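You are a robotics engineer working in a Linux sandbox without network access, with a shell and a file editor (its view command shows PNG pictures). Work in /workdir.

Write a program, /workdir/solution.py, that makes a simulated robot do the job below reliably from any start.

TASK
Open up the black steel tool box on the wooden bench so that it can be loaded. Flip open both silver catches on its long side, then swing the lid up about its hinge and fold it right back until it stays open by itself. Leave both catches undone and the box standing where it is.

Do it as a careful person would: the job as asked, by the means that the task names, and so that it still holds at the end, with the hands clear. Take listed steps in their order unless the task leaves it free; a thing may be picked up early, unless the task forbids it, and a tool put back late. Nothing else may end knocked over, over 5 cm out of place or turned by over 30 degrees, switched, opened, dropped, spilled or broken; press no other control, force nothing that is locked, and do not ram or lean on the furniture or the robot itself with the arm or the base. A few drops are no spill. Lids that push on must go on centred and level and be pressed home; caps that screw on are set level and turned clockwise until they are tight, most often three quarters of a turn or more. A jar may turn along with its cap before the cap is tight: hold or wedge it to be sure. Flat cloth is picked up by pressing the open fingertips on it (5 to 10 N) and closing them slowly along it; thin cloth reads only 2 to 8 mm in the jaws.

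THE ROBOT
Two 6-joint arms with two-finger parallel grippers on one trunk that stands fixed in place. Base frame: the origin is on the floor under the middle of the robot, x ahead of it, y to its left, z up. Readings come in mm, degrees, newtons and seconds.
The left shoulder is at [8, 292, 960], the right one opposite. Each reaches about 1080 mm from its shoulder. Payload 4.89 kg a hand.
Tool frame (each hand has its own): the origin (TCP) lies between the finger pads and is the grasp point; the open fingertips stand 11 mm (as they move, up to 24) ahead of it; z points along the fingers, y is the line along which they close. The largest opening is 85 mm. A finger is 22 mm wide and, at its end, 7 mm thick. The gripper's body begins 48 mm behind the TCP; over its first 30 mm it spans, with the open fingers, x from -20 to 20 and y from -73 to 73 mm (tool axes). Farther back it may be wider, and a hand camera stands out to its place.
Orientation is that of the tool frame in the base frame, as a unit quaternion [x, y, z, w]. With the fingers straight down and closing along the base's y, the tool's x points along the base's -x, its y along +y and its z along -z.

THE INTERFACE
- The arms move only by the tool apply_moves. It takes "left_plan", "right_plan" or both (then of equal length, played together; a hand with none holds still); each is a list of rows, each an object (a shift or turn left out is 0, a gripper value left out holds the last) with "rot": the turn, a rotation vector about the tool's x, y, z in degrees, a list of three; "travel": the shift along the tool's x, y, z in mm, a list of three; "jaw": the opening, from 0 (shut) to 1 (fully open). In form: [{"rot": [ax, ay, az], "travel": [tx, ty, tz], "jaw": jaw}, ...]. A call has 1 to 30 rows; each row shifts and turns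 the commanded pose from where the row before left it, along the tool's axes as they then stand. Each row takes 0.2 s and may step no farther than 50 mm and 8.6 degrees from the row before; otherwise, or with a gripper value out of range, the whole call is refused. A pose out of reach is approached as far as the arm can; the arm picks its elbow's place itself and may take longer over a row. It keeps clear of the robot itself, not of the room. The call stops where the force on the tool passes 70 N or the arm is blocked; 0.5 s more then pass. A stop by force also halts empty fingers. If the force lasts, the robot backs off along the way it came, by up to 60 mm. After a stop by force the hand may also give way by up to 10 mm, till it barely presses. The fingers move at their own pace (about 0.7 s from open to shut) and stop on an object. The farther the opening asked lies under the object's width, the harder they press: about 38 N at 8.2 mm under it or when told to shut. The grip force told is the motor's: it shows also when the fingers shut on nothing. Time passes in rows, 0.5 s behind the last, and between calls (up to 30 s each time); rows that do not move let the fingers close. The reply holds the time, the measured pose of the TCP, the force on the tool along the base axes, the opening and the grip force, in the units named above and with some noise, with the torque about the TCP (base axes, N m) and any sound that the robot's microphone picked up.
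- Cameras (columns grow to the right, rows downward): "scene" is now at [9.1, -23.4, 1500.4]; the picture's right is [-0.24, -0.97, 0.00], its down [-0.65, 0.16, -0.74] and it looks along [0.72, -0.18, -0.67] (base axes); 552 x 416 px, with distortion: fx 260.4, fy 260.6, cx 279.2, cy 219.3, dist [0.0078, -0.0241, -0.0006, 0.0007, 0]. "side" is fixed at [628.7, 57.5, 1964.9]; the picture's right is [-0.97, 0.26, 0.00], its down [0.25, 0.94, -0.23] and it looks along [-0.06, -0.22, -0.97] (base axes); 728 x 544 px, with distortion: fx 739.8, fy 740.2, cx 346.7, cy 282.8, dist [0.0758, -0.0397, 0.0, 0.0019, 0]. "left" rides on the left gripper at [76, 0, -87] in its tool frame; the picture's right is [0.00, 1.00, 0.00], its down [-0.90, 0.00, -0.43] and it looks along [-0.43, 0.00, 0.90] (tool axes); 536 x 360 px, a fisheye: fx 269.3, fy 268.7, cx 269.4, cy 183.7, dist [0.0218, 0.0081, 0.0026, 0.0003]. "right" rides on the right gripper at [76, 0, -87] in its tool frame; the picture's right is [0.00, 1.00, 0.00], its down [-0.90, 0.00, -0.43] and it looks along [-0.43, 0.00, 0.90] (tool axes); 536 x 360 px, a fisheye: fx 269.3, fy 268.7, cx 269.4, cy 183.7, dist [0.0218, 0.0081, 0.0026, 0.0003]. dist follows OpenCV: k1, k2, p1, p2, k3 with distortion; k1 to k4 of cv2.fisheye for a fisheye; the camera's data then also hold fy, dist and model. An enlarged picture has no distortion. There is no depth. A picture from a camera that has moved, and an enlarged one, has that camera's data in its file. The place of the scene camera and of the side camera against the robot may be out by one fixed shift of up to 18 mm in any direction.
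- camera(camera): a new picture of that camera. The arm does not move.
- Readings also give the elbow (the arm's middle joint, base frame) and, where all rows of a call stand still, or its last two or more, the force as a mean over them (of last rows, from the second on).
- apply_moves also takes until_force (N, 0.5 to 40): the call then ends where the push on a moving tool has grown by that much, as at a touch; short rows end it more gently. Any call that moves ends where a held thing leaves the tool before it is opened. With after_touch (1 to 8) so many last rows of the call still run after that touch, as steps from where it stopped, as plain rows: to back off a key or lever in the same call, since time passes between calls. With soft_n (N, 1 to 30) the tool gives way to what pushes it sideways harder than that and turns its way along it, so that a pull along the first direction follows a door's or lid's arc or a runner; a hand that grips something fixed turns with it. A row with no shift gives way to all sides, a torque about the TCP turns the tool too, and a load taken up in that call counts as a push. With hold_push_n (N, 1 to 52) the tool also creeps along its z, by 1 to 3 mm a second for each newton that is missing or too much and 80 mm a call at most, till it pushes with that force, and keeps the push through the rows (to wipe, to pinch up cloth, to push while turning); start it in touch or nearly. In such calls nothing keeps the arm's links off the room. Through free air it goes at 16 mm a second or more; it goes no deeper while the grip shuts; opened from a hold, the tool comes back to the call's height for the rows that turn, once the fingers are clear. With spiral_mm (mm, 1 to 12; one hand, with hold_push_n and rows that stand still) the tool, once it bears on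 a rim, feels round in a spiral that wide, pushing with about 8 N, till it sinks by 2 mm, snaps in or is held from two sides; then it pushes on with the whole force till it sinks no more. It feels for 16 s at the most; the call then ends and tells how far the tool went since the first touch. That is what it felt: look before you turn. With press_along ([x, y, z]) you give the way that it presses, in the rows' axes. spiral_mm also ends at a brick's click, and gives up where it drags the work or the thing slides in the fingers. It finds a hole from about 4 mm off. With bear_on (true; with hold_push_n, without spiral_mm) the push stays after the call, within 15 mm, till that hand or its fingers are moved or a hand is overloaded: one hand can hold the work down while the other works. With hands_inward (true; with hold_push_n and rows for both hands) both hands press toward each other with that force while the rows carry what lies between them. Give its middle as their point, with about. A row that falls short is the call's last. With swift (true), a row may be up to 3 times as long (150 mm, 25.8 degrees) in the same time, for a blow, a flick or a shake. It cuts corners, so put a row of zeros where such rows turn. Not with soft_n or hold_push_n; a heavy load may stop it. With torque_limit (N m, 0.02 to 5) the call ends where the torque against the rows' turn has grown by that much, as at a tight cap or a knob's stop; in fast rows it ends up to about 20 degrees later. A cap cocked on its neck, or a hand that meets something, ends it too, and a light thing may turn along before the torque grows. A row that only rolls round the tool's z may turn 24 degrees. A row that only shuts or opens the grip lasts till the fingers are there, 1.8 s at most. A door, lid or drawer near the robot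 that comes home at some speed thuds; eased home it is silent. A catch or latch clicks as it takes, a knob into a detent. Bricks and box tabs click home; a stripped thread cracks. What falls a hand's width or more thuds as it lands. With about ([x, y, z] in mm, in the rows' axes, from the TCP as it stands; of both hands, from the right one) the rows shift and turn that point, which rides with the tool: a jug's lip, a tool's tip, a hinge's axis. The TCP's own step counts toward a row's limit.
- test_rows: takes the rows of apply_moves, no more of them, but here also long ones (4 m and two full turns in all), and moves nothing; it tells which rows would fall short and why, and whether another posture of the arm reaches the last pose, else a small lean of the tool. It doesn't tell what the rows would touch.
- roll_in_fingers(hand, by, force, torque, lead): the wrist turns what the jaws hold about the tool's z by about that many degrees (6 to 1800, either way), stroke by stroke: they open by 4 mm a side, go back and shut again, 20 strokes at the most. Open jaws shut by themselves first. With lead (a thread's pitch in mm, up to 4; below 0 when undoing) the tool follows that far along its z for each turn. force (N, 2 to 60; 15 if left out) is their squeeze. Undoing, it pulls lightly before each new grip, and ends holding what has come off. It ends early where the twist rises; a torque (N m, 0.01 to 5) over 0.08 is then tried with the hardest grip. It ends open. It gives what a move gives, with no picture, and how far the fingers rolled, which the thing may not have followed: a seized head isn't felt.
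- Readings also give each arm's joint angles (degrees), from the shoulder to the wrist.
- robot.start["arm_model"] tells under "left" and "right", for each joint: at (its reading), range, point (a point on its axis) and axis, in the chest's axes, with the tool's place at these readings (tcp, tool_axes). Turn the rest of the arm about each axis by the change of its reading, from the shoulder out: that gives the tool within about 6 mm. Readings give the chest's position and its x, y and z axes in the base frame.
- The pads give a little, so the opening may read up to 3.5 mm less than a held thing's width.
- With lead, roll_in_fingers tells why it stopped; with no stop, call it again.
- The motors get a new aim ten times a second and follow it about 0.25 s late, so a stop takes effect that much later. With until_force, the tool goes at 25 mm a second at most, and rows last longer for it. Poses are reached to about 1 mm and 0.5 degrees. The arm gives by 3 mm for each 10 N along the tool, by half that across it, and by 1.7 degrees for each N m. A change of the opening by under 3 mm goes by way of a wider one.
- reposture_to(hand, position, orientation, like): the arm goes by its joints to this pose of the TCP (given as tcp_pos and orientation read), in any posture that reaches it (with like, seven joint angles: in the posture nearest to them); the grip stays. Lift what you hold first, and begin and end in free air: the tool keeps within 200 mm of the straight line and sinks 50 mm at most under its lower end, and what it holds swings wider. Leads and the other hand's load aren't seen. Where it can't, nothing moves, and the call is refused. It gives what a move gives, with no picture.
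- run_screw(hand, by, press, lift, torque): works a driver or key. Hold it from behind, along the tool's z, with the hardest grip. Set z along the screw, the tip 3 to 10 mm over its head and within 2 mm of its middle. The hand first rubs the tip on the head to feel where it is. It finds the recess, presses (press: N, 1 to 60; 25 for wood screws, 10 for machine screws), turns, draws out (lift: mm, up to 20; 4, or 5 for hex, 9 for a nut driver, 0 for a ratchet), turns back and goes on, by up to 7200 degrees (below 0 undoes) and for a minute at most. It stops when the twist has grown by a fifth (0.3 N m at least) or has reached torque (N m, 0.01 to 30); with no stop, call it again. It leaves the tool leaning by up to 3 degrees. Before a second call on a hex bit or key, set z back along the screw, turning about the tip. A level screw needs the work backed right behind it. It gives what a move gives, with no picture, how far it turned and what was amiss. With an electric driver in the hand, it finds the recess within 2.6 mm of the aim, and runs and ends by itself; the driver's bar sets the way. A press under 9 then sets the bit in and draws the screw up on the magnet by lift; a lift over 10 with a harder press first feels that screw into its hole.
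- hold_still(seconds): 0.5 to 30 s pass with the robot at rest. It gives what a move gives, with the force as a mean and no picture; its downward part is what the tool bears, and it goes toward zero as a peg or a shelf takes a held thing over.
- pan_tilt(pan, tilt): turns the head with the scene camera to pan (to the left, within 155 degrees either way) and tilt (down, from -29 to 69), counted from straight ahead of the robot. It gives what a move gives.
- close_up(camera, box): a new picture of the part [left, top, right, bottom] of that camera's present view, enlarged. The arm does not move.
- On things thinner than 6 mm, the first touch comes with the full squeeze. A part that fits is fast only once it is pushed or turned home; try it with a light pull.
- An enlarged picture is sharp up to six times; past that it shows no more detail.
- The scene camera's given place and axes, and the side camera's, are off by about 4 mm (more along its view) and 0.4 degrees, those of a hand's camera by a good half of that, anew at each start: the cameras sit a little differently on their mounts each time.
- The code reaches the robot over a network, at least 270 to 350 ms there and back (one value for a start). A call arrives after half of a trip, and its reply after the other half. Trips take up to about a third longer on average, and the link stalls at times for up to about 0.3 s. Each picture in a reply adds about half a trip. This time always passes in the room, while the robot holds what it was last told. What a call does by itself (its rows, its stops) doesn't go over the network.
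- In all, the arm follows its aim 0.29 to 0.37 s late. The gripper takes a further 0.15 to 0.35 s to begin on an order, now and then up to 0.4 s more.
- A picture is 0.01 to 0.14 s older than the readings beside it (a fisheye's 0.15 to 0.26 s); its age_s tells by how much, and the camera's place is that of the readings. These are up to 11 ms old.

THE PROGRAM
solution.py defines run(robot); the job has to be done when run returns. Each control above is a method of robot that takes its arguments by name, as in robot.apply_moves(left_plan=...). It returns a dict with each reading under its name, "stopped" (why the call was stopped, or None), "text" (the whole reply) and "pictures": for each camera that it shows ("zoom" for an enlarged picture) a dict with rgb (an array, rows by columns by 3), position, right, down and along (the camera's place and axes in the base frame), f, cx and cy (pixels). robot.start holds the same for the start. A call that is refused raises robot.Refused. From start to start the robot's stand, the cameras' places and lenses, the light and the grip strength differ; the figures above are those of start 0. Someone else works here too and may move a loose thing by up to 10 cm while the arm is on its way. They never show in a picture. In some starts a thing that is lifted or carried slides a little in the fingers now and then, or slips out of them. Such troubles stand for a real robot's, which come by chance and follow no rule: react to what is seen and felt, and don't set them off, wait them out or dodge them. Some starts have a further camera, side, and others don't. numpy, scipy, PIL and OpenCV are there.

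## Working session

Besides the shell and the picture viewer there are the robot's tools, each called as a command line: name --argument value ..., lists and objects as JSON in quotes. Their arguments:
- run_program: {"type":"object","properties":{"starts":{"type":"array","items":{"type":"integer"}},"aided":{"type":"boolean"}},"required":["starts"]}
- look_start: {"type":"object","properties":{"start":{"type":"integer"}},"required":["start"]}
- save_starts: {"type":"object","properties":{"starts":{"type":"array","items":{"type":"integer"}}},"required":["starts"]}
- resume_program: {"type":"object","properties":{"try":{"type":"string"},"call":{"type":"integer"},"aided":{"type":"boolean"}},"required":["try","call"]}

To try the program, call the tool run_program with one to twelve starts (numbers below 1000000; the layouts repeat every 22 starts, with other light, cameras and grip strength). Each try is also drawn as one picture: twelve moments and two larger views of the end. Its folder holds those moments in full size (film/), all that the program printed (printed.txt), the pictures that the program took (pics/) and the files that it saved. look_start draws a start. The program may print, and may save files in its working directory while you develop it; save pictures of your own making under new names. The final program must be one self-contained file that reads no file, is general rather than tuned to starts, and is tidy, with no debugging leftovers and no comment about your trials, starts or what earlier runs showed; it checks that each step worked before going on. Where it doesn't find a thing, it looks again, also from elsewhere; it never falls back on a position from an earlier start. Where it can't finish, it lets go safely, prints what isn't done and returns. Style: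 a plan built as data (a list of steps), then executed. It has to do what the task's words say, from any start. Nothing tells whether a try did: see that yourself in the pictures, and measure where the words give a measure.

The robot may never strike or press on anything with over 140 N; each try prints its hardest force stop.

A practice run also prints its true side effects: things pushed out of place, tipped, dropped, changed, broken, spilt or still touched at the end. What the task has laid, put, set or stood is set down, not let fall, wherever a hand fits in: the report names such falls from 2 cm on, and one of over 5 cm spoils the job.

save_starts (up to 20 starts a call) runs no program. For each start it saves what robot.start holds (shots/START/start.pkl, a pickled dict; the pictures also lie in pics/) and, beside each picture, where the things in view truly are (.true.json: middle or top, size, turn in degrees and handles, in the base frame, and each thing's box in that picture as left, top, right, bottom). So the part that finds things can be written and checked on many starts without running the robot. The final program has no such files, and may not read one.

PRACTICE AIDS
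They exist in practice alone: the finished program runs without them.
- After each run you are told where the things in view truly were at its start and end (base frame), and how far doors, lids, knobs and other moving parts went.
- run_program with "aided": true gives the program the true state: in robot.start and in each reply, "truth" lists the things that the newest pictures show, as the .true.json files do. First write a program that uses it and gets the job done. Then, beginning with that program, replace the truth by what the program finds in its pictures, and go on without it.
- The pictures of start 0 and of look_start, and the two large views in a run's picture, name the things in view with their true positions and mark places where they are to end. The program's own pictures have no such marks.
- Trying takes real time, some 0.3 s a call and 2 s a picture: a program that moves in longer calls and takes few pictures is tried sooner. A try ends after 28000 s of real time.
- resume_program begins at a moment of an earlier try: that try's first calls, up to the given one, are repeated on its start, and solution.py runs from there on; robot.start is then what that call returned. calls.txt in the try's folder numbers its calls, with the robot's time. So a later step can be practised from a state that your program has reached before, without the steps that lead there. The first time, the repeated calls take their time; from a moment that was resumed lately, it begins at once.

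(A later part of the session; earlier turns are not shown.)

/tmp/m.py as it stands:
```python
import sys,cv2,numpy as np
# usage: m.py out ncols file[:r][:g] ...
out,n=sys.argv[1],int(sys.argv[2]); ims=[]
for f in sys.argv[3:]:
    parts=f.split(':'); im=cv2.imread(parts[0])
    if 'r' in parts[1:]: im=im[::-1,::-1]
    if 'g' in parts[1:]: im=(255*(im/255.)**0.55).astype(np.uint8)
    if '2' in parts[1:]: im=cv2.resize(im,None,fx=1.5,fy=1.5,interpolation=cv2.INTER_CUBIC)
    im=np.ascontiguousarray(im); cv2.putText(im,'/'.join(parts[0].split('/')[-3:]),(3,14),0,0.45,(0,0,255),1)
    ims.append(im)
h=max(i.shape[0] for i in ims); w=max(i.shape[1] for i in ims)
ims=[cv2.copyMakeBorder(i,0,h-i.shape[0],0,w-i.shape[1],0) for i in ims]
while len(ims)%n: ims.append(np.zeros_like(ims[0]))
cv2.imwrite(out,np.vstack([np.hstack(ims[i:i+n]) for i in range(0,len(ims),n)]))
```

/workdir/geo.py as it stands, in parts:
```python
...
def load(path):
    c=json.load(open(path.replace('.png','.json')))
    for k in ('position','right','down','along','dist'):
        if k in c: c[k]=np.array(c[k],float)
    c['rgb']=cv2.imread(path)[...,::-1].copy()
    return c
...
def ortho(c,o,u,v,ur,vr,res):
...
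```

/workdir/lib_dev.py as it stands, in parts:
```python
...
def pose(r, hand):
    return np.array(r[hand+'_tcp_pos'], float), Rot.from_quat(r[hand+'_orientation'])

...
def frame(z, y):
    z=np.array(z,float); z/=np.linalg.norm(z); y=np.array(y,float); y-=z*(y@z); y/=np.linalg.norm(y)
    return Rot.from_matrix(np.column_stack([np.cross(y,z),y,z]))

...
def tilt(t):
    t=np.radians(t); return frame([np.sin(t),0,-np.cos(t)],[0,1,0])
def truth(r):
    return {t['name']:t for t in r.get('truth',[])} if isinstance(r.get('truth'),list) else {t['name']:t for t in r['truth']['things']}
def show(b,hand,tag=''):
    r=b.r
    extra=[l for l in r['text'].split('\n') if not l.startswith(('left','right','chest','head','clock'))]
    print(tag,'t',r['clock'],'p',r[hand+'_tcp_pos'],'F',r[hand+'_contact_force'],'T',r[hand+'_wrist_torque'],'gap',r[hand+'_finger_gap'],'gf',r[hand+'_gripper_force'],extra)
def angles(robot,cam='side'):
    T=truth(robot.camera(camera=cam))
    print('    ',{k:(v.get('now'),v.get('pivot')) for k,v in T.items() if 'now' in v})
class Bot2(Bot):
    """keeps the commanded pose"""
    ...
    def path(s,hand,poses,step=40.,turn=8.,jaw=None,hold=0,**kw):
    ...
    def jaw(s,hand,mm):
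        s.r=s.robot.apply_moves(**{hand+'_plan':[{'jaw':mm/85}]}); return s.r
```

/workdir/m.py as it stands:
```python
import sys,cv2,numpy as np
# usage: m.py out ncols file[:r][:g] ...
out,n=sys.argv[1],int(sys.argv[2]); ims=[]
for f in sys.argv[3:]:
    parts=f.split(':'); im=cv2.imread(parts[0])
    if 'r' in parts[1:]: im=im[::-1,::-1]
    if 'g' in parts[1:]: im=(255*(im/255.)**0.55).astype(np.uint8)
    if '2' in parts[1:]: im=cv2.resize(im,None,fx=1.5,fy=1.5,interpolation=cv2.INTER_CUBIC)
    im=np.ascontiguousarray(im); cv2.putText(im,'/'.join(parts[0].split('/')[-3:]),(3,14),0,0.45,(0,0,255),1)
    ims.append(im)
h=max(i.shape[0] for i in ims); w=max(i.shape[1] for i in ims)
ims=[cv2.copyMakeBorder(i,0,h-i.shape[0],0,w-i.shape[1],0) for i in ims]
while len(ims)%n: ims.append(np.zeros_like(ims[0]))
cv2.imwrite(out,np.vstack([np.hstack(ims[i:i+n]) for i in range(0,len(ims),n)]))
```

run_program --starts '[0]' --aided true

```text
start 0: the program ran to its end; ended at 40 s after 34 calls; force stops 0; side effects: none; picture: runs/004_start0/film.png
truly, at the start (base frame, mm): left tool box catch middle [640.0, 60.0, 973.0], turned to 0.2 degrees (shut 0.0, open 100.0); right tool box catch middle [640.0, -160.0, 973.0], turned to 0.2 degrees (shut 0.0, open 100.0); tool box lid middle [748.0, -50.0, 1009.0], turned to -0.0 degrees (shut 0.0, open 105.0)
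truly, at the end (base frame, mm): left tool box catch middle [640.0, 60.0, 973.0], turned to 0.0 degrees (shut 0.0, open 100.0); right tool box catch middle [618.0, -160.0, 958.0], turned to 49.6 degrees (shut 0.0, open 100.0); tool box lid middle [747.0, -50.0, 1009.0], turned to -0.0 degrees (shut 0.0, open 105.0); tool box middle [746.0, -50.0, 911.0], turned -90.0 degrees; test report card middle [900.0, -365.0, 850.0], turned -90.0 degrees
truly, parts that move: left tool box catch turns from 0 (shut) to 100 (open) degrees: 0.2 at the start, 0 to 0.2 on the way, 0 at the end; right tool box catch turns from 0 (shut) to 100 (open) degrees: 0.2 at the start, 0.1 to 49.6 on the way, 49.6 at the end; tool box lid turns from 0 (shut) to 105 (open) degrees: -0 at the start, -0 to -0 on the way, -0 at the end
])}
a=10 t 18.2 p [620.4, -160.1, 995.9] F [-1.1, -2.0, -0.8] T [0.04, 0.01, -0.04] gap 32.0 gf 14.9 []
     {'left tool box catch': (0.1, [646.0, 60.0, 942.0]), 'right tool box catch': (10.2, [646.0, -160.0, 942.0]), 'tool box lid': (-0.0, [852.0, -50.0, 973.0])}
a=13 t 20.3 p [617.6, -159.9, 994.6] F [1.4, -1.7, -0.4] T [0.14, -0.05, 0.09] gap 32.0 gf 15.3 []
     {'left tool box catch': (0.1, [646.0, 60.0, 942.0]), 'right tool box catch': (13.4, [646.0, -160.0, 942.0]), 'tool box lid': (-0.0, [852.0, -50.0, 973.0])}
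a=16 t 22.5 p [614.5, -160.1, 992.6] F [-0.6, 0.7, -0.4] T [0.18, -0.01, -0.04] gap 32.0 gf 14.7 []
     {'left tool box catch': (0.0, [646.0, 60.0, 942.0]), 'right tool box catch': (16.6, [646.0, -160.0, 942.0]), 'tool box lid': (-0.0, [852.0, -50.0, 973.0])}
a=20 t 24.6 p [610.9, -160.0, 990.5] F [0.6, -0.8, 0.1] T [0.2, 0.01, 0.1] gap 32.0 gf 15.4 []
     {'left tool box catch': (0.0, [646.0, 60.0, 942.0]), 'right tool box catch': (21.0, [646.0, -160.0, 942.0]), 'tool box lid': (-0.0, [852.0, -50.0, 973.0])}
a=25 t 26.7 p [607.0, -160.0, 987.4] F [0.3, 5.0, 0.0] T [-0.15, -0.03, 0.01] gap 32.0 gf 15.5 []
     {'left tool box catch': (0.0, [646.0, 60.0, 942.0]), 'right tool box catch': (25.7, [646.0, -160.0, 942.0]), 'tool box lid': (-0.0, [852.0, -50.0, 973.0])}
a=30 t 29.0 p [603.2, -160.2, 983.8] F [1.1, 1.8, 1.4] T [-0.13, -0.05, 0.04] gap 32.0 gf 15.7 []
     {'left tool box catch': (0.0, [646.0, 60.0, 942.0]), 'right tool box catch': (30.6, [646.0, -160.0, 942.0]), 'tool box lid': (-0.0, [852.0, -50.0, 973.0])}
a=40 t 31.3 p [596.1, -160.3, 976.3] F [-2.7, 1.2, 2.8] T [-0.12, -0.09, 0.05] gap 32.0 gf 15.2 []
     {'left tool box catch': (0.0, [646.0, 60.0, 942.0]), 'right tool box catch': (40.2, [645.0, -160.0, 942.0]), 'tool box lid': (-0.0, [851.0, -50.0, 973.0])}
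a=50 t 33.7 p [590.8, -160.0, 967.5] F [-2.8, -0.2, 2.4] T [0.03, -0.03, 0.09] gap 32.0 gf 15.0 []
     {'left tool box catch': (0.0, [645.0, 60.0, 942.0]), 'right tool box catch': (49.5, [645.0, -160.0, 942.0]), 'tool box lid': (-0.0, [851.0, -51.0, 973.0])}
open t 35.8 p [591.8, -160.4, 966.5] F [-0.2, -0.2, 0.4] T [0.02, 0.01, -0.02] gap 55.7 gf 0.1 []
     {'left tool box catch': (0.0, [645.0, 60.0, 942.0]), 'right tool box catch': (49.6, [645.0, -160.0, 942.0]), 'tool box lid': (-0.0, [851.0, -51.0, 973.0])}
     {'left tool box catch': (0.0, [645.0, 60.0, 942.0]), 'right tool box catch': (49.6, [645.0, -160.0, 942.0]), 'tool box lid': (-0.0, [851.0, -51.0, 973.0])}
```

```bash
cd /workdir; head -22 runs/004_start0/printed.txt | cut -c1-900; ls runs/004_start0/pics | grep right.png; P=runs/004_start0/pics; python3 m.py v/a.png 2 $(ls $P/*right.png | tail -3 | sed 's/$/:r:g/') $(ls $P/*side.png | tail -1)
```

```text
[{'name': 'left tool box catch', 'centre': [640.0, 60.0, 973.0], 'handles': [[635.0, 60.0, 991.0]], 'moves': 'turns', 'axis': [0.0, -1.0, 0.0], 'pivot': [646.0, 60.0, 942.0], 'now': 0.2, 'shut_open': [0.0, 100.0]}, {'name': 'right tool box catch', 'centre': [640.0, -160.0, 973.0], 'handles': [[635.0, -160.0, 991.0]], 'moves': 'turns', 'axis': [0.0, -1.0, 0.0], 'pivot': [646.0, -160.0, 942.0], 'now': 0.2, 'shut_open': [0.0, 100.0]}, {'name': 'tool box lid', 'centre': [748.0, -50.0, 1009.0], 'handles': [[641.0, -50.0, 980.0]], 'moves': 'turns', 'axis': [0.0, 1.0, 0.0], 'pivot': [852.0, -50.0, 973.0], 'now': -0.0, 'shut_open': [0.0, 105.0]}]
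above t 3.2 p [617.1, -160.1, 1058.5] F [-0.6, -0.4, 0.3] T [0.0, 0.0, -0.02] gap 50.4 gf 0.0 []
[ 614.64742878 -160.         1057.68888067]
at t 5.5 p [630.5, -159.8, 999.3] F [-0.6, 0.1, 0.4] T [-0.01, 0.03, 0.0] gap 50.4 gf 0.0 []
[ 630.17657149 -160.          999.73333109]
grip t 7.6 p [630.5, -160.1, 999.4] F [0.3, -0.7, 0.2] T [0.21, 0.0, 0.07] gap 32.0 gf 14.9 []
a=2 t 9.7 p [629.0, -160.0, 998.9] F [0.8, -0.4, 1.0] T [-0.25, 0.0, 0.02] gap 32.0 gf 14.9 []
     {'left tool box catch': (0.2, [646.0, 60.0, 942.0]), 'right tool box catch': (0.9, [646.0, -160.0, 942.0]), 'tool box lid': (-0.0, [852.0, -50.0, 973.0])}
a=4 t 11.8 p [626.8, -160.0, 998.2] F [2.1, -1.7, 0.3] T [0.08, -0.08, 0.13] gap 32.0 gf 14.8 []
     {'left tool box catch': (0.1, [646.0, 60.0, 942.0]), 'right tool box catch': (3.5, [646.0, -160.0, 942.0]), 'tool box lid': (-0.0, [852.0, -50.0, 973.0])}
a=6 t 13.9 p [624.4, -159.9, 997.5] F [1.0, -1.3, -1.4] T [-0.21, -0.03, 0.16] gap 32.0 gf 15.2 []
     {'left tool box catch': (0.1, [646.0, 60.0, 942.0]), 'right tool box catch': (6.1, [646.0, -160.0, 942.0]), 'tool box lid': (-0.0, [852.0, -50.0, 973.0])}
a=8 t 16.1 p [622.3, -160.1, 996.6] F [2.8, 1.7, -0.8] T [-0.09, -0.08, 0.05] gap 32.0 gf 14.9 []
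     {'left tool box catch': (0.1, [646.0, 60.0, 942.0]), 'right tool box catch': (8.4, [646.0, -160.0, 942.0]), 'tool box lid': (-0.0, [852.0, -50.0, 973.0])}
a=10 t 18.2 p [620.4, -160.1, 995.9] F [-1.1, -2.0, -0.8] T [0.04, 0.01, -0.04] gap 32.0 gf 14.9 []
     {'left tool box catch': (0.1, [646.0, 60.0, 942.0]), 'right tool box catch': (10.2, [646.0, -160.0, 942.0]), 'tool box lid': (-0.0, [852.0, -50.0, 973.0])}
a=13 t 20.3 p [617.6, -159.9, 994.6] F [1.4, -1.7, -0.4] T [0.14, -0.05, 0.09] gap 32.0 gf 15.3 []
     {'left tool box catch': (0.1, [646.0, 60.0, 942.0]), 'right tool box catch': (13.4, [646.0, -160.0, 942.0]), 'tool box lid': (-0.0, [852.0, -50.0, 973.0])}
a=16 t 22.5 p [614.5, -160.1, 992.6] F [-0.6, 0.7, -0.4] T [0.18, -0.01, -0.04] gap 32.0 gf 14.7 []
     {'left tool box catch': (0.0, [646.0, 60.0, 942.0]), 'right tool box catch': (16.6, [646.0, -160.0, 942.0]), 'tool box lid': (-0.0, [852.0, -50.0, 973.0])}
a=20 t 24.6 p [610.9, -160.0, 990.5] F [0.6, -0.8, 0.1] T [0.2, 0.01, 0.1] gap 32.0 gf 15.4 []
     {'left tool box catch': (0.0, [646.0, 60.0, 942.0]), 'right tool box catch': (21.0, [646.0, -160.0, 942.0]), 'tool box lid': (-0.0, [852.0, -50.0, 973.0])}
000_right.png
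004_right.png
006_right.png
040_right.png
```

View /workdir/v/a.png

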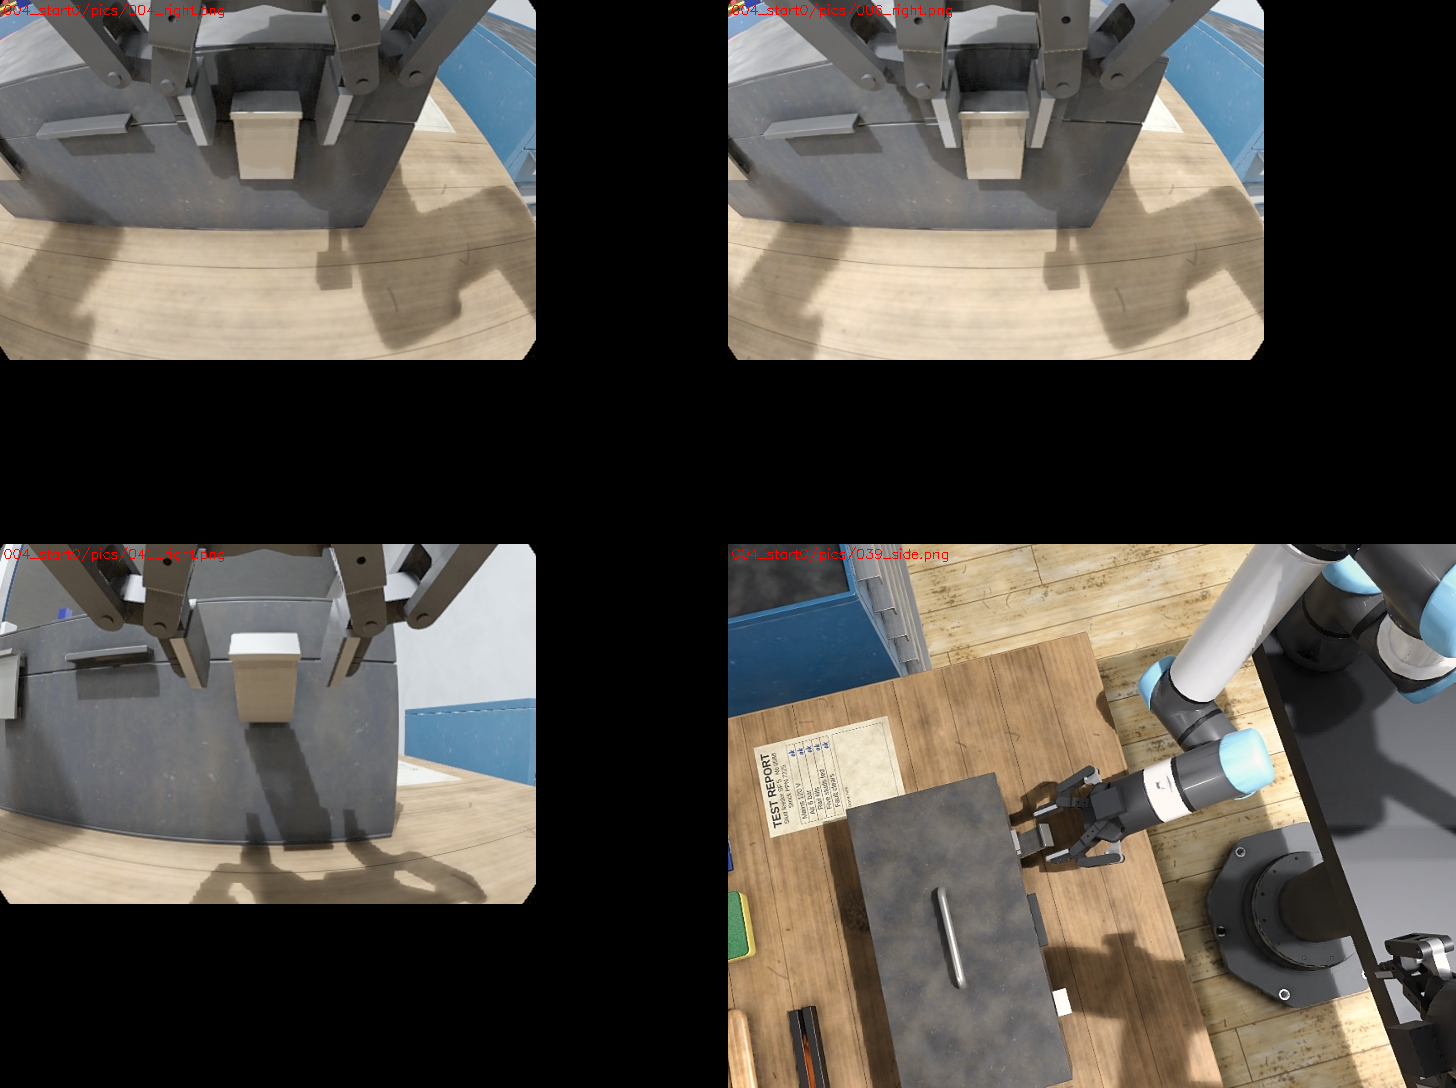

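```bash
cd /workdir; cat >> lib_dev.py <<'E'
def ry(a): return Rot.from_rotvec([0,a,0],degrees=True)
def do_catch(b,robot,h,name):
    T=truth(robot.camera(camera='side'))
    piv=np.array(T[name]['pivot'])
    t0=10; t1=60
    R=tilt(t0); z=R.apply([0,0,1])
    cap=np.array([-10.,0,48]); depth=10
    p=piv+cap-depth*z
    b.path(h,[(p-60*z,R)],jaw=50/85,hold=2); show(b,h,'above')
    b.path(h,[(p,R)],step=15,hold=2); show(b,h,'at')
    b.jaw(h,28); show(b,h,'grip')
    for seg in [(10,20,30),(40,50,60),(68,75,80),(85,90),(94,97)]:
        P=[]
        for a in seg:
            R=tilt(t0+(t1-t0)*a/100); z=R.apply([0,0,1])
            P.append((piv+ry(-a).apply(cap)-depth*z,R))
        b.path(h,P,hold=3,step=5); show(b,h,f'a={a}'); angles(robot)
    robot.camera(camera=h)
    b.jaw(h,55); show(b,h,'open'); angles(robot)
    b.path(h,[(P[-1][0]-50*z,R),(piv+[-100,0,120],tilt(30))])
E
cat lib_dev.py > solution.py; cat >> solution.py <<'E'

def run(robot):
    b=Bot2(robot); h='right'
    do_catch(b,robot,h,'left tool box catch')
    do_catch(b,robot,h,'right tool box catch')
    T=truth(robot.camera(camera='side'))
    hinge=np.array(T['tool box lid']['pivot'])
    lip=hinge+[-202,0,7]
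    def side(t):
        t=np.radians(t); return frame([np.sin(t),0,-np.cos(t)],[np.cos(t),0,np.sin(t)])
    R=side(90); z=R.apply([0,0,1])
    b.path(h,[(lip+[-130,0,60],side(60)),(lip-60*z,R)],jaw=20/85,hold=2); show(b,h,'front')
    robot.camera(camera=h); robot.camera(camera='scene'); robot.camera(camera='side')
    b.path(h,[(lip-30*z,R)],hold=1); show(b,h,'near')
    b.path(h,[(lip-15*z,R)],step=1,until_force=3); show(b,h,'touch'); angles(robot)
    p=pose(b.r,h)[0]-1.5*z
    b.path(h,[(p,R)],hold=2); show(b,h,'back')
    b.jaw(h,0); show(b,h,'grip'); robot.camera(camera=h)
    for a in [2,5,10,20,30,40,50]:
        b.path(h,[(hinge+ry(a).apply(p-hinge),ry(a)*R)],hold=3,step=8); show(b,h,f'a={a}'); angles(robot)
    b.jaw(h,12); show(b,h,'open'); angles(robot)
    b.r=robot.hold_still(seconds=2); show(b,h,'open'); angles(robot)
    robot.camera(camera=h); robot.camera(camera='scene')
E
```

```text
(no output)
```

run_program --starts '[0]' --aided true

```text
start 0: the program ran to its end; ended at 97 s after 67 calls; force stops 0; side effects: none; picture: runs/005_start0/film.png
truly, at the start (base frame, mm): left tool box catch middle [640.0, 60.0, 973.0], turned to 0.2 degrees (shut 0.0, open 100.0); right tool box catch middle [640.0, -160.0, 973.0], turned to 0.2 degrees (shut 0.0, open 100.0); tool box lid middle [748.0, -50.0, 1009.0], turned to -0.0 degrees (shut 0.0, open 105.0)
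truly, at the end (base frame, mm): left tool box catch middle [616.0, 60.0, 931.0], turned to 100.0 degrees (shut 0.0, open 100.0); right tool box catch middle [616.0, -160.0, 931.0], turned to 100.0 degrees (shut 0.0, open 100.0); tool box lid middle [747.0, -50.0, 1009.0], turned to -0.0 degrees (shut 0.0, open 105.0); tool box middle [746.0, -50.0, 911.0], turned -90.0 degrees
truly, parts that move: left tool box catch turns from 0 (shut) to 100 (open) degrees: 0.2 at the start, 0.1 to 100 on the way, 100 at the end; right tool box catch turns from 0 (shut) to 100 (open) degrees: 0.2 at the start, 0 to 100 on the way, 100 at the end; tool box lid turns from 0 (shut) to 105 (open) degrees: -0 at the start, -0 to -0 on the way, -0 at the end; parts scale tare button slides from 0 (shut) to 2 (open) mm: -0 at the start, -0 to -0 on the way, -0 at the end
', 'stops so far: 3']
     {'left tool box catch': (100.0, [645.0, 60.0, 942.0]), 'right tool box catch': (100.0, [645.0, -160.0, 942.0]), 'tool box lid': (-0.0, [851.0, -50.0, 973.0])}
a=10 t 77.2 p [588.6, -48.9, 1055.4] F [0.1, -1.1, -0.1] T [0.02, -0.02, 0.0] gap 0.0 gf 30.6 ['hardest press of base, trunk or arm so far: 81 N', 'stops so far: 3']
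     {'left tool box catch': (100.0, [645.0, 60.0, 942.0]), 'right tool box catch': (100.0, [645.0, -160.0, 942.0]), 'tool box lid': (-0.0, [851.0, -50.0, 973.0])}
a=20 t 80.3 p [606.3, -48.9, 1099.2] F [1.1, -0.2, -0.1] T [-0.01, 0.01, 0.01] gap 0.0 gf 30.4 ['hardest press of base, trunk or arm so far: 81 N', 'stops so far: 3']
     {'left tool box catch': (100.0, [645.0, 60.0, 942.0]), 'right tool box catch': (100.0, [645.0, -160.0, 942.0]), 'tool box lid': (-0.0, [851.0, -50.0, 973.0])}
a=30 t 83.5 p [632.1, -48.5, 1140.8] F [-0.6, 0.4, 1.3] T [0.03, -0.01, -0.03] gap 0.0 gf 30.3 ['hardest press of base, trunk or arm so far: 81 N', 'stops so far: 3']
     {'left tool box catch': (100.0, [645.0, 60.0, 942.0]), 'right tool box catch': (100.0, [645.0, -160.0, 942.0]), 'tool box lid': (-0.0, [851.0, -50.0, 973.0])}
a=40 t 86.6 p [665.2, -48.7, 1175.6] F [0.2, 0.0, -0.6] T [0.0, 0.0, -0.06] gap 0.0 gf 30.8 ['hardest press of base, trunk or arm so far: 81 N', 'stops so far: 3']
     {'left tool box catch': (100.0, [645.0, 60.0, 942.0]), 'right tool box catch': (100.0, [645.0, -160.0, 942.0]), 'tool box lid': (-0.0, [851.0, -50.0, 973.0])}
a=50 t 89.8 p [702.8, -49.0, 1205.2] F [-0.7, 0.3, 0.0] T [-0.03, 0.03, -0.02] gap 0.0 gf 30.4 ['hardest press of base, trunk or arm so far: 81 N', 'stops so far: 3']
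     {'left tool box catch': (100.0, [645.0, 60.0, 942.0]), 'right tool box catch': (100.0, [645.0, -160.0, 942.0]), 'tool box lid': (-0.0, [851.0, -50.0, 973.0])}
open t 91.7 p [702.9, -49.0, 1205.1] F [-0.7, 0.1, -1.0] T [-0.01, -0.04, 0.0] gap 11.9 gf 0.1 ['hardest press of base, trunk or arm so far: 81 N', 'stops so far: 3']
     {'left tool box catch': (100.0, [645.0, 60.0, 942.0]), 'right tool box catch': (100.0, [645.0, -160.0, 942.0]), 'tool box lid': (-0.0, [851.0, -50.0, 973.0])}
open t 95.0 p [702.8, -49.0, 1205.1] F [0.6, -0.1, -0.7] T [-0.03, 0.02, -0.02] gap 11.9 gf 0.0 ['hardest press of base, trunk or arm so far: 81 N', 'stops so far: 3']
     {'left tool box catch': (100.0, [645.0, 60.0, 942.0]), 'right tool box catch': (100.0, [645.0, -160.0, 942.0]), 'tool box lid': (-0.0, [851.0, -50.0, 973.0])}
```

```bash
cd /workdir; head -56 runs/005_start0/printed.txt | sed 's/tool box //g' | cut -c1-260; cat runs/005_start0/calls.txt | sed -n 30,50p
```

```text
above t 4.0 p [626.0, 59.7, 1059.2] F [0.3, 0.0, -0.3] T [0.01, 0.01, 0.08] gap 50.4 gf 0.0 []
at t 6.3 p [634.6, 60.2, 999.5] F [-0.1, 0.7, -0.2] T [-0.04, 0.01, -0.03] gap 50.4 gf 0.0 []
grip t 7.8 p [634.6, 60.0, 999.6] F [-0.3, -0.2, 2.1] T [-0.03, 0.05, -0.15] gap 32.0 gf 14.8 []
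a=30 t 10.4 p [609.0, 60.0, 987.5] F [-0.2, 0.6, 1.3] T [-0.07, -0.06, 0.08] gap 32.0 gf 14.8 []
     {'left catch': (34.8, [646.0, 60.0, 942.0]), 'right catch': (0.2, [646.0, -160.0, 942.0]), 'lid': (-0.0, [852.0, -50.0, 973.0])}
a=60 t 13.6 p [593.1, 59.5, 965.0] F [5.1, 2.3, -0.1] T [-0.02, -0.19, 0.1] gap 32.0 gf 14.7 []
     {'left catch': (68.4, [646.0, 60.0, 942.0]), 'right catch': (0.1, [646.0, -160.0, 942.0]), 'lid': (-0.0, [852.0, -50.0, 973.0])}
a=80 t 16.6 p [590.2, 59.5, 946.6] F [4.5, 0.5, 2.5] T [0.19, -0.12, 0.11] gap 32.0 gf 15.4 []
     {'left catch': (91.6, [645.0, 60.0, 942.0]), 'right catch': (0.1, [646.0, -160.0, 942.0]), 'lid': (-0.0, [852.0, -50.0, 973.0])}
a=90 t 18.9 p [590.6, 59.5, 939.3] F [4.3, 0.7, 5.0] T [-0.16, -0.18, 0.03] gap 32.0 gf 15.4 []
     {'left catch': (100.0, [645.0, 60.0, 942.0]), 'right catch': (0.1, [646.0, -160.0, 942.0]), 'lid': (-0.0, [852.0, -50.0, 973.0])}
a=97 t 21.2 p [589.7, 59.6, 937.4] F [-1.9, -2.3, 14.5] T [-0.08, -0.21, -0.04] gap 32.0 gf 15.4 []
     {'left catch': (100.0, [645.0, 60.0, 942.0]), 'right catch': (0.1, [646.0, -160.0, 942.0]), 'lid': (-0.0, [852.0, -50.0, 973.0])}
open t 24.2 p [589.7, 59.6, 937.3] F [-0.4, -0.5, -0.2] T [0.01, -0.04, -0.01] gap 54.8 gf 0.0 []
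     {'left catch': (100.0, [645.0, 60.0, 942.0]), 'right catch': (0.0, [646.0, -160.0, 942.0]), 'lid': (-0.0, [852.0, -50.0, 973.0]), 'parts scale tare button': (-0.0, None)}
above t 29.6 p [622.4, -161.4, 1060.3] F [-0.6, 0.3, 1.1] T [-0.01, 0.01, -0.01] gap 49.7 gf 0.0 []
at t 31.9 p [634.1, -160.4, 998.6] F [-0.2, -0.8, 0.3] T [0.01, 0.02, -0.02] gap 49.7 gf 0.1 []
grip t 33.4 p [634.1, -160.5, 998.7] F [-0.2, 0.3, 0.7] T [0.01, 0.01, 0.16] gap 32.1 gf 15.0 []
a=30 t 36.0 p [609.1, -160.6, 987.1] F [3.4, 1.5, -0.6] T [0.2, -0.02, 0.14] gap 32.1 gf 15.2 []
     {'left catch': (100.0, [645.0, 60.0, 942.0]), 'right catch': (34.6, [646.0, -160.0, 942.0]), 'lid': (-0.0, [851.0, -50.0, 973.0])}
a=60 t 39.2 p [593.9, -160.5, 964.8] F [1.5, -4.2, 2.5] T [0.06, -0.12, 0.09] gap 32.1 gf 15.1 []
     {'left catch': (100.0, [645.0, 60.0, 942.0]), 'right catch': (68.3, [646.0, -160.0, 942.0]), 'lid': (-0.0, [851.0, -50.0, 973.0])}
a=80 t 42.1 p [590.0, -160.0, 948.3] F [6.2, -0.1, 3.3] T [0.11, -0.18, 0.07] gap 32.1 gf 14.6 []
     {'left catch': (100.0, [645.0, 60.0, 942.0]), 'right catch': (88.9, [645.0, -160.0, 942.0]), 'lid': (-0.0, [851.0, -50.0, 973.0])}
a=90 t 44.5 p [590.5, -160.2, 939.6] F [6.6, 0.5, 5.5] T [-0.04, -0.26, 0.07] gap 32.1 gf 15.2 []
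     {'left catch': (100.0, [645.0, 60.0, 942.0]), 'right catch': (99.7, [645.0, -160.0, 942.0]), 'lid': (-0.0, [851.0, -50.0, 973.0])}
a=97 t 46.8 p [589.7, -160.0, 937.6] F [1.2, -0.2, 13.6] T [0.01, -0.26, 0.02] gap 32.1 gf 14.9 []
     {'left catch': (100.0, [645.0, 60.0, 942.0]), 'right catch': (100.0, [645.0, -160.0, 942.0]), 'lid': (-0.0, [851.0, -50.0, 973.0])}
open t 49.6 p [589.7, -160.0, 937.5] F [0.1, 0.0, 0.0] T [-0.01, -0.01, 0.0] gap 54.9 gf 0.1 []
     {'left catch': (100.0, [645.0, 60.0, 942.0]), 'right catch': (100.0, [645.0, -160.0, 942.0]), 'lid': (-0.0, [851.0, -50.0, 973.0])}
STOPPED stopped in row 18 (right hand): the arm was blocked (forearm on something outside); the commanded pose is now the measured one
front t 57.7 p [572.0, -48.7, 997.4] F [0.6, 0.1, -0.1] T [-0.01, 0.01, 0.01] gap 19.6 gf 0.0 ['the right forearm leant on something, up to 119 N', 'hardest press of base, trunk or arm so far: 52 N', 'stops so far: 1', 'stopped in row 18 (right hand): the arm 
STOPPED stopped in row 3 (right hand): the arm was blocked (forearm on something outside); the commanded pose is now the measured one
near t 61.1 p [574.7, -48.5, 1003.7] F [-0.4, 0.9, -0.2] T [-0.01, -0.01, 0.01] gap 19.6 gf 0.0 ['the right forearm leant on something, up to 62 N', 'hardest press of base, trunk or arm so far: 52 N', 'stops so far: 2', 'stopped in row 3 (right hand): the arm 
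STOPPED stopped in row 19 (right hand): the arm was blocked (forearm on something outside); the commanded pose is now the measured one
touch t 66.4 p [579.6, -48.9, 1008.6] F [-0.5, -0.2, 0.6] T [-0.03, 0.02, 0.0] gap 19.6 gf 0.0 ['the right forearm leant on something, up to 81 N', 'hardest press of base, trunk or arm so far: 81 N', 'stops so far: 3', 'stopped in row 19 (right hand): the arm 
     {'left catch': (100.0, [645.0, 60.0, 942.0]), 'right catch': (100.0, [645.0, -160.0, 942.0]), 'lid': (-0.0, [851.0, -50.0, 973.0])}
back t 68.3 p [577.5, -49.5, 1008.3] F [0.6, -0.6, 0.4] T [0.01, 0.0, -0.02] gap 19.6 gf 0.0 ['hardest press of base, trunk or arm so far: 81 N', 'stops so far: 3']
grip t 69.8 p [577.5, -49.5, 1008.4] F [0.8, -0.3, -0.4] T [-0.03, -0.03, -0.03] gap 0.0 gf 31.2 ['hardest press of base, trunk or arm so far: 81 N', 'stops so far: 3']
a=2 t 72.1 p [579.0, -49.3, 1018.5] F [-0.2, 0.3, 0.2] T [-0.01, -0.01, 0.0] gap 0.0 gf 30.2 ['hardest press of base, trunk or arm so far: 81 N', 'stops so far: 3']
     {'left catch': (100.0, [645.0, 60.0, 942.0]), 'right catch': (100.0, [645.0, -160.0, 942.0]), 'lid': (-0.0, [851.0, -50.0, 973.0])}
a=5 t 74.4 p [581.8, -49.7, 1032.2] F [-0.6, -0.8, -0.3] T [-0.03, -0.03, 0.02] gap 0.0 gf 30.9 ['hardest press of base, trunk or arm so far: 81 N', 'stops so far: 3']
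     {'left catch': (100.0, [645.0, 60.0, 942.0]), 'right catch': (100.0, [645.0, -160.0, 942.0]), 'lid': (-0.0, [851.0, -50.0, 973.0])}
a=10 t 77.2 p [588.6, -48.9, 1055.4] F [0.1, -1.1, -0.1] T [0.02, -0.02, 0.0] gap 0.0 gf 30.6 ['hardest press of base, trunk or arm so far: 81 N', 'stops so far: 3']
     {'left catch': (100.0, [645.0, 60.0, 942.0]), 'right catch': (100.0, [645.0, -160.0, 942.0]), 'lid': (-0.0, [851.0, -50.0, 973.0])}
a=20 t 80.3 p [606.3, -48.9, 1099.2] F [1.1, -0.2, -0.1] T [-0.01, 0.01, 0.01] gap 0.0 gf 30.4 ['hardest press of base, trunk or arm so far: 81 N', 'stops so far: 3']
     {'left catch': (100.0, [645.0, 60.0, 942.0]), 'right catch': (100.0, [645.0, -160.0, 942.0]), 'lid': (-0.0, [851.0, -50.0, 973.0])}
a=30 t 83.5 p [632.1, -48.5, 1140.8] F [-0.6, 0.4, 1.3] T [0.03, -0.01, -0.03] gap 0.0 gf 30.3 ['hardest press of base, trunk or arm so far: 81 N', 'stops so far: 3']
     {'left catch': (100.0, [645.0, 60.0, 942.0]), 'right catch': (100.0, [645.0, -160.0, 942.0]), 'lid': (-0.0, [851.0, -50.0, 973.0])}
a=40 t 86.6 p [665.2, -48.7, 1175.6] F [0.2, 0.0, -0.6] T [0.0, 0.0, -0.06] gap 0.0 gf 30.8 ['hardest press of base, trunk or arm so far: 81 N', 'stops so far: 3']
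     {'left catch': (100.0, [645.0, 60.0, 942.0]), 'right catch': (100.0, [645.0, -160.0, 942.0]), 'lid': (-0.0, [851.0, -50.0, 973.0])}
a=50 t 89.8 p [702.8, -49.0, 1205.2] F [-0.7, 0.3, 0.0] T [-0.03, 0.03, -0.02] gap 0.0 gf 30.4 ['hardest press of base, trunk or arm so far: 81 N', 'stops so far: 3']
     {'left catch': (100.0, [645.0, 60.0, 942.0]), 'right catch': (100.0, [645.0, -160.0, 942.0]), 'lid': (-0.0, [851.0, -50.0, 973.0])}
open t 91.7 p [702.9, -49.0, 1205.1] F [-0.7, 0.1, -1.0] T [-0.01, -0.04, 0.0] gap 11.9 gf 0.1 ['hardest press of base, trunk or arm so far: 81 N', 'stops so far: 3']
     {'left catch': (100.0, [645.0, 60.0, 942.0]), 'right catch': (100.0, [645.0, -160.0, 942.0]), 'lid': (-0.0, [851.0, -50.0, 973.0])}
open t 95.0 p [702.8, -49.0, 1205.1] F [0.6, -0.1, -0.7] T [-0.03, 0.02, -0.02] gap 11.9 gf 0.0 ['hardest press of base, trunk or arm so far: 81 N', 'stops so far: 3']
30 44.8 s camera
31 46.8 s apply_moves
32 47.1 s camera
33 47.6 s camera
34 49.6 s apply_moves
35 49.9 s camera
36 52.2 s apply_moves
37 52.5 s camera
38 57.7 s apply_moves
39 58.0 s camera
40 58.5 s camera
41 58.9 s camera
42 61.1 s apply_moves
43 66.4 s apply_moves
44 66.7 s camera
45 68.3 s apply_moves
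46 69.8 s apply_moves
47 70.1 s camera
48 72.1 s apply_moves
49 72.4 s camera
50 74.4 s apply_moves
```

View /workdir/runs/005_start0/film.png

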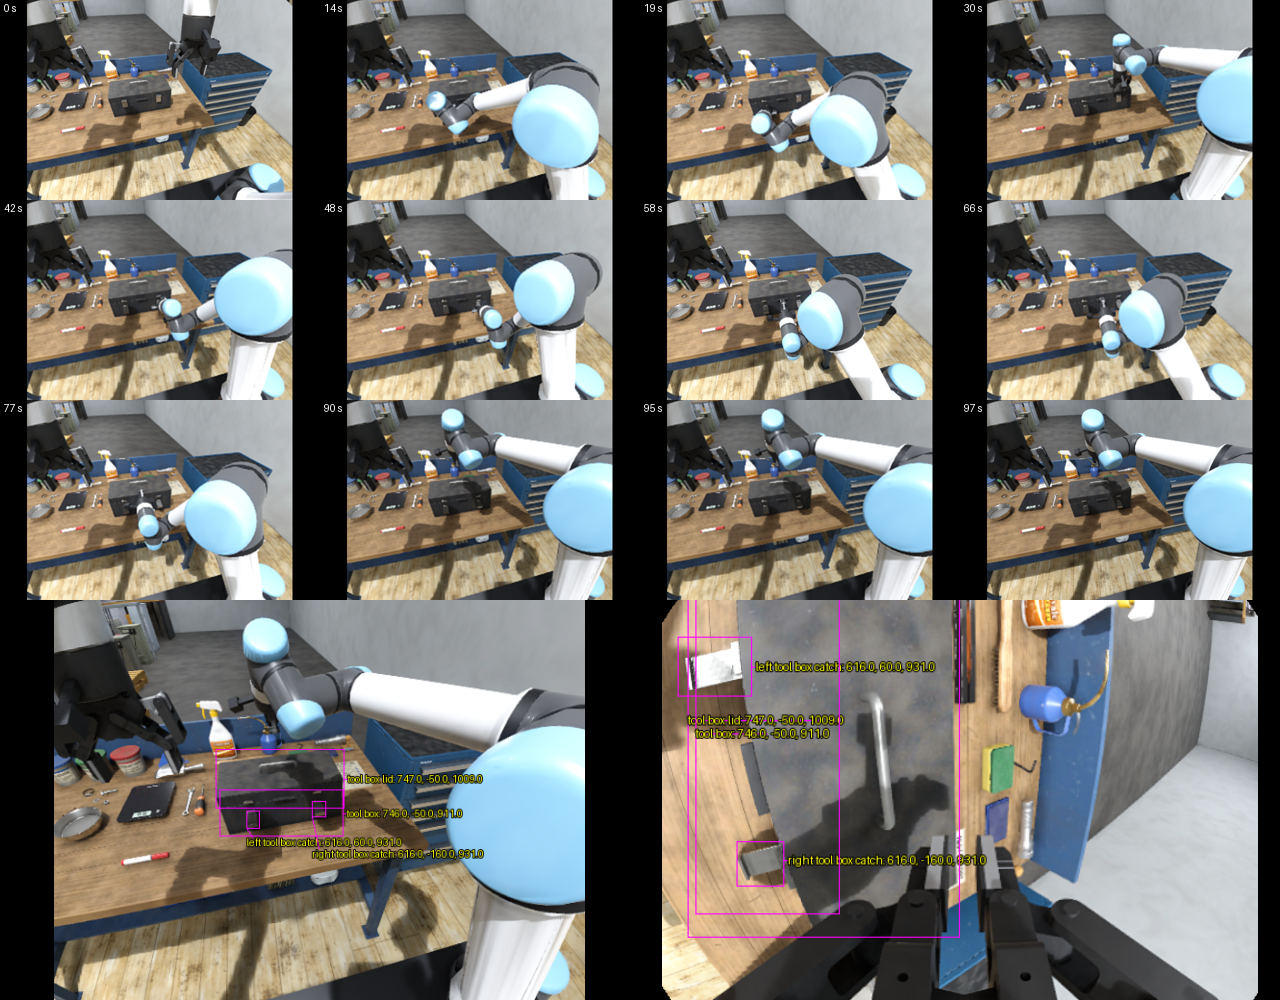

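```bash
cd /workdir; cat > kin.py <<'E'
import numpy as np, pickle
from scipy.spatial.transform import Rotation as Rot
from scipy.optimize import least_squares
S=pickle.load(open('/workdir/shots/0/start.pkl','rb'))
J=[0,1,3,4,5,6]
def fk(hand,q):
    m=S['arm_model'][hand]; R=Rot.identity(); t=np.zeros(3); pts=[]
    for j,a in zip(J,q):
        p=np.array(m['point'][j]); pts.append(R.apply(p)+t)
        Q=Rot.from_rotvec(np.array(m['axis'][j])*(a-m['at'][j]),degrees=True)
        t=R.apply(p-Q.apply(p))+t; R=R*Q
    o=np.array([0,0,960.])
    return R.apply(m['tcp'])+t+o, R*Rot.from_matrix(np.array(m['tool_axes']).T), np.array(pts)+o
def ik(hand,p,R,q0=None):
    if q0 is None: q0=np.array(S['arm_model'][hand]['at'])[J]
    def f(q):
        a,b,_=fk(hand,q); return np.r_[a-p,(b*R.inv()).as_rotvec(degrees=True)*5]
    r=least_squares(f,q0); return r.x,np.linalg.norm(r.fun)
if __name__=='__main__':
    from lib_dev import *
    def side(t):
        t=np.radians(t); return frame([np.sin(t),0,-np.cos(t)],[np.cos(t),0,np.sin(t)])
    np.set_printoptions(precision=0,suppress=True)
    q=None
    for t in [30,50,60,65,70,75,80,90]:
        q,e=ik('right',np.array([630,-50,1000.]),side(t),q); print(t,q,round(e,1),fk('right',q)[2][3])
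    for dx in [0,50,100]:
      for t in [60,55,50,45,40,35,30,25]:
        q,e=ik('right',np.array([915+dx,-50,1170.]),side(t),np.array([-10,40,50,100,80,90.])); print(dx,t,q,round(e,1))
E
python3 kin.py; cat > /tmp/o.py <<'E'
import sys; sys.path.insert(0,'/workdir')
from geo import *
a=ortho(load('shots/0/pics/000_scene.png'),[0,0,850],[0,-1,0],[1,0,0],(-800,700),(200,1300),1.2)
cv2.imwrite('v/a.png',a[...,::-1])
E
python3 /tmp/o.py
```

```text
30 [ 26.  19. 101. 148. 103. 113.] 0.0 [ 485. -203. 1164.]
50 [ 29.  22. 111. 179. 112. 110.] 0.0 [ 446. -195. 1083.]
60 [ 31.  27. 113. 196. 116. 107.] 0.0 [ 437. -188. 1038.]
65 [ 31.  30. 114. 205. 118. 104.] 0.0 [ 436. -183. 1014.]
70 [ 32.  33. 114. 213. 120. 102.] 0.0 [ 436. -179.  991.]
75 [ 32.  36. 113. 222. 121.  99.] 0.0 [ 438. -174.  967.]
80 [ 32.  39. 112. 230. 122.  96.] 0.0 [ 443. -168.  944.]
90 [ 33.  46. 108. 244. 123.  90.] 0.0 [ 457. -157.  900.]
0 60 [ 19.  44.  56. 158. 107. 100.] 0.0
0 55 [ 19.  43.  52. 149. 106. 101.] 0.0
0 50 [ 19.  44.  48. 141. 104. 102.] 0.0
0 45 [ 18.  45.  43. 132. 103. 103.] 0.0
0 40 [ 18.  47.  36. 122. 102. 104.] 0.0
0 35 [ 18.  51.  27. 111. 100. 105.] 0.0
0 30 [ 17.  58.  11.  97.  99. 105.] 0.0
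0 25 [ 17.  62.   0.  88.  97. 105.] 11.9
50 60 [ 18.  52.  41. 151. 106.  99.] 0.0
50 55 [ 18.  52.  37. 143. 105. 101.] 0.0
50 50 [ 18.  54.  31. 133. 103. 102.] 0.0
50 45 [ 17.  56.  22. 122. 102. 102.] 0.0
50 40 [ 17.  66.   0. 105. 101. 103.] 0.7
50 35 [ 17.  65.   0. 101.  99. 103.] 14.3
50 30 [ 16.  65.   0.  97.  97. 103.] 28.4
50 25 [ 15.  64.   0.  94.  96. 104.] 42.9
100 60 [ 17.  64.  17. 140. 105.  99.] 0.0
100 55 [ 17.  71.   0. 125. 104. 100.] 0.8
100 50 [ 16.  70.   0. 120. 102. 101.] 11.0
100 45 [ 16.  69.   0. 115. 101. 101.] 22.4
100 40 [ 16.  68.   0. 111.  99. 101.] 34.7
100 35 [ 15.  67.   0. 107.  97. 102.] 47.7
100 30 [ 15.  67.   0. 103.  96. 102.] 61.3
100 25 [ 14.  66.   0. 100.  94. 102.] 75.3
```

View /workdir/v/a.png

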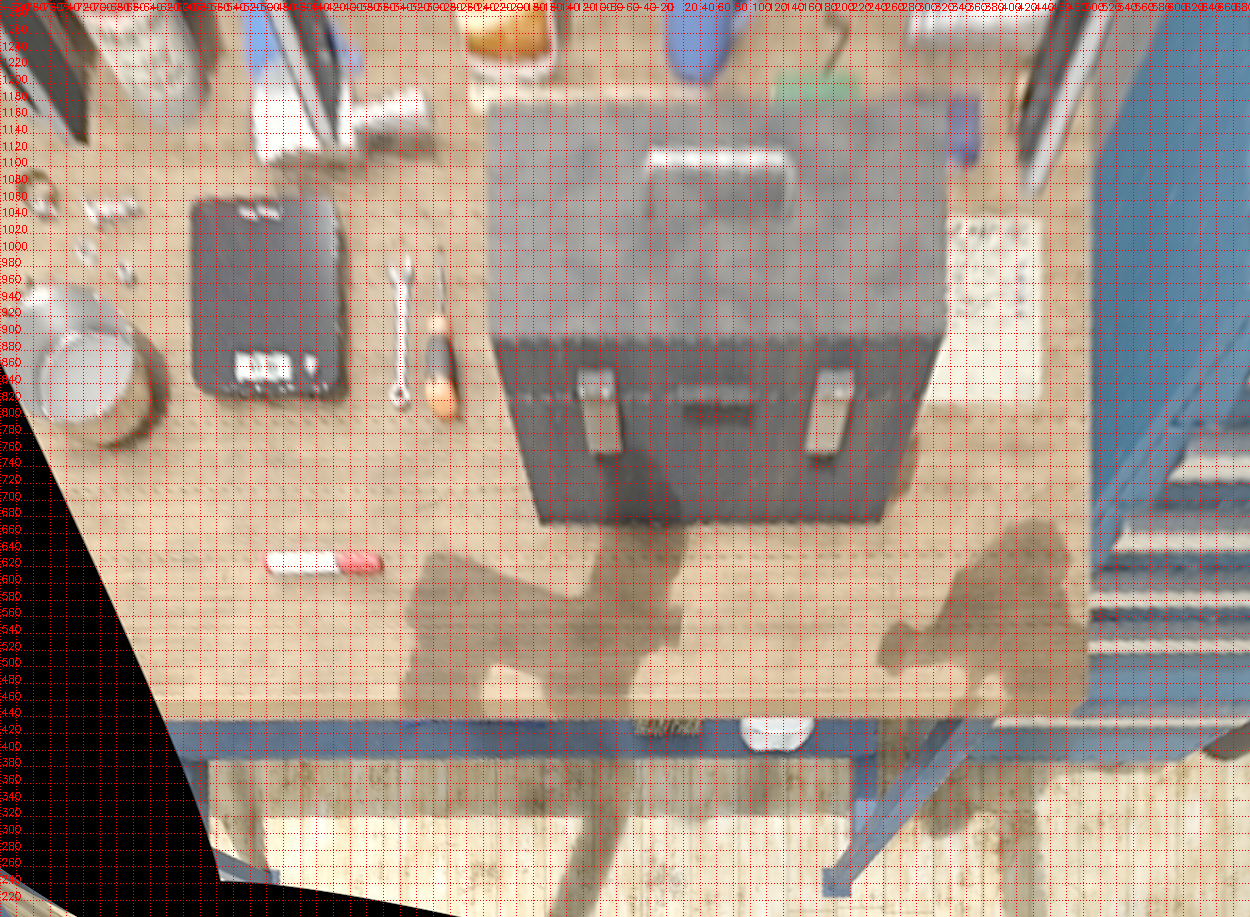

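```bash
cd /workdir; cat >> lib_dev.py <<'E'
def side(t):
    t=np.radians(t); return frame([np.sin(t),0,-np.cos(t)],[np.cos(t),0,np.sin(t)])
def tipz(g): return np.sqrt(57.1**2-(g/2-4.9)**2)-32.9
def fork(hinge,th,t,G,deep,drop=0):
    """lower pad on the lid's underside, corner A `deep` inside the tips"""
    R=side(t); z=R.apply([0,0,1]); y=R.apply([0,1,0])
    A,B,C=[hinge+ry(th).apply(v) for v in ([-202,0,43],[-202,0,0],[-214,0,5.5])]
    tip=A@z+deep
    low=min(C@y, B@y if B@z<tip else 1e9)
    p=z*(tip-tipz(G))+y*(low-drop+G/2); p[1]=hinge[1]
    return p,R,(A@y-low, tip-B@z, tip-C@z)
E
cat lib_dev.py > solution.py; cat >> solution.py <<'E'

def run(robot):
    b=Bot2(robot); h='right'
    T=truth(robot.camera(camera='side'))
    hinge=np.array(T['tool box lid']['pivot'])
    G=54
    p,R,i=fork(hinge,0,68,G,13,6); z=R.apply([0,0,1]); print(p,i)
    b.path(h,[(p-70*z,R)],jaw=G/85,hold=2); show(b,h,'front')
    robot.camera(camera=h); robot.camera(camera='scene')
    b.path(h,[(p-10*z,R)],hold=1); show(b,h,'near')
    b.path(h,[(p+10*z,R)],step=1,until_force=3); show(b,h,'touch'); angles(robot)
    b.path(h,[(p,R)],hold=2); show(b,h,'back'); robot.camera(camera=h)
    for a in [0,2,5,10,20,30,40,50,60,70,75,80,85,90,95,100,103]:
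        t=np.interp(a,[0,105],[68,36])
        p,R,i=fork(hinge,a,t,G,np.interp(a,[0,10,40,105],[13,15,15,10]))
        b.path(h,[(p,R)],hold=3,step=8); show(b,h,f'a={a} {np.round(i)}'); angles(robot)
        if a in (10,50,80,103): robot.camera(camera=h)
    b.jaw(h,70); show(b,h,'open'); angles(robot)
    b.r=robot.hold_still(seconds=2); show(b,h,'open'); angles(robot)
    robot.camera(camera=h); robot.camera(camera='scene')
E
```

```text
(no output)
```

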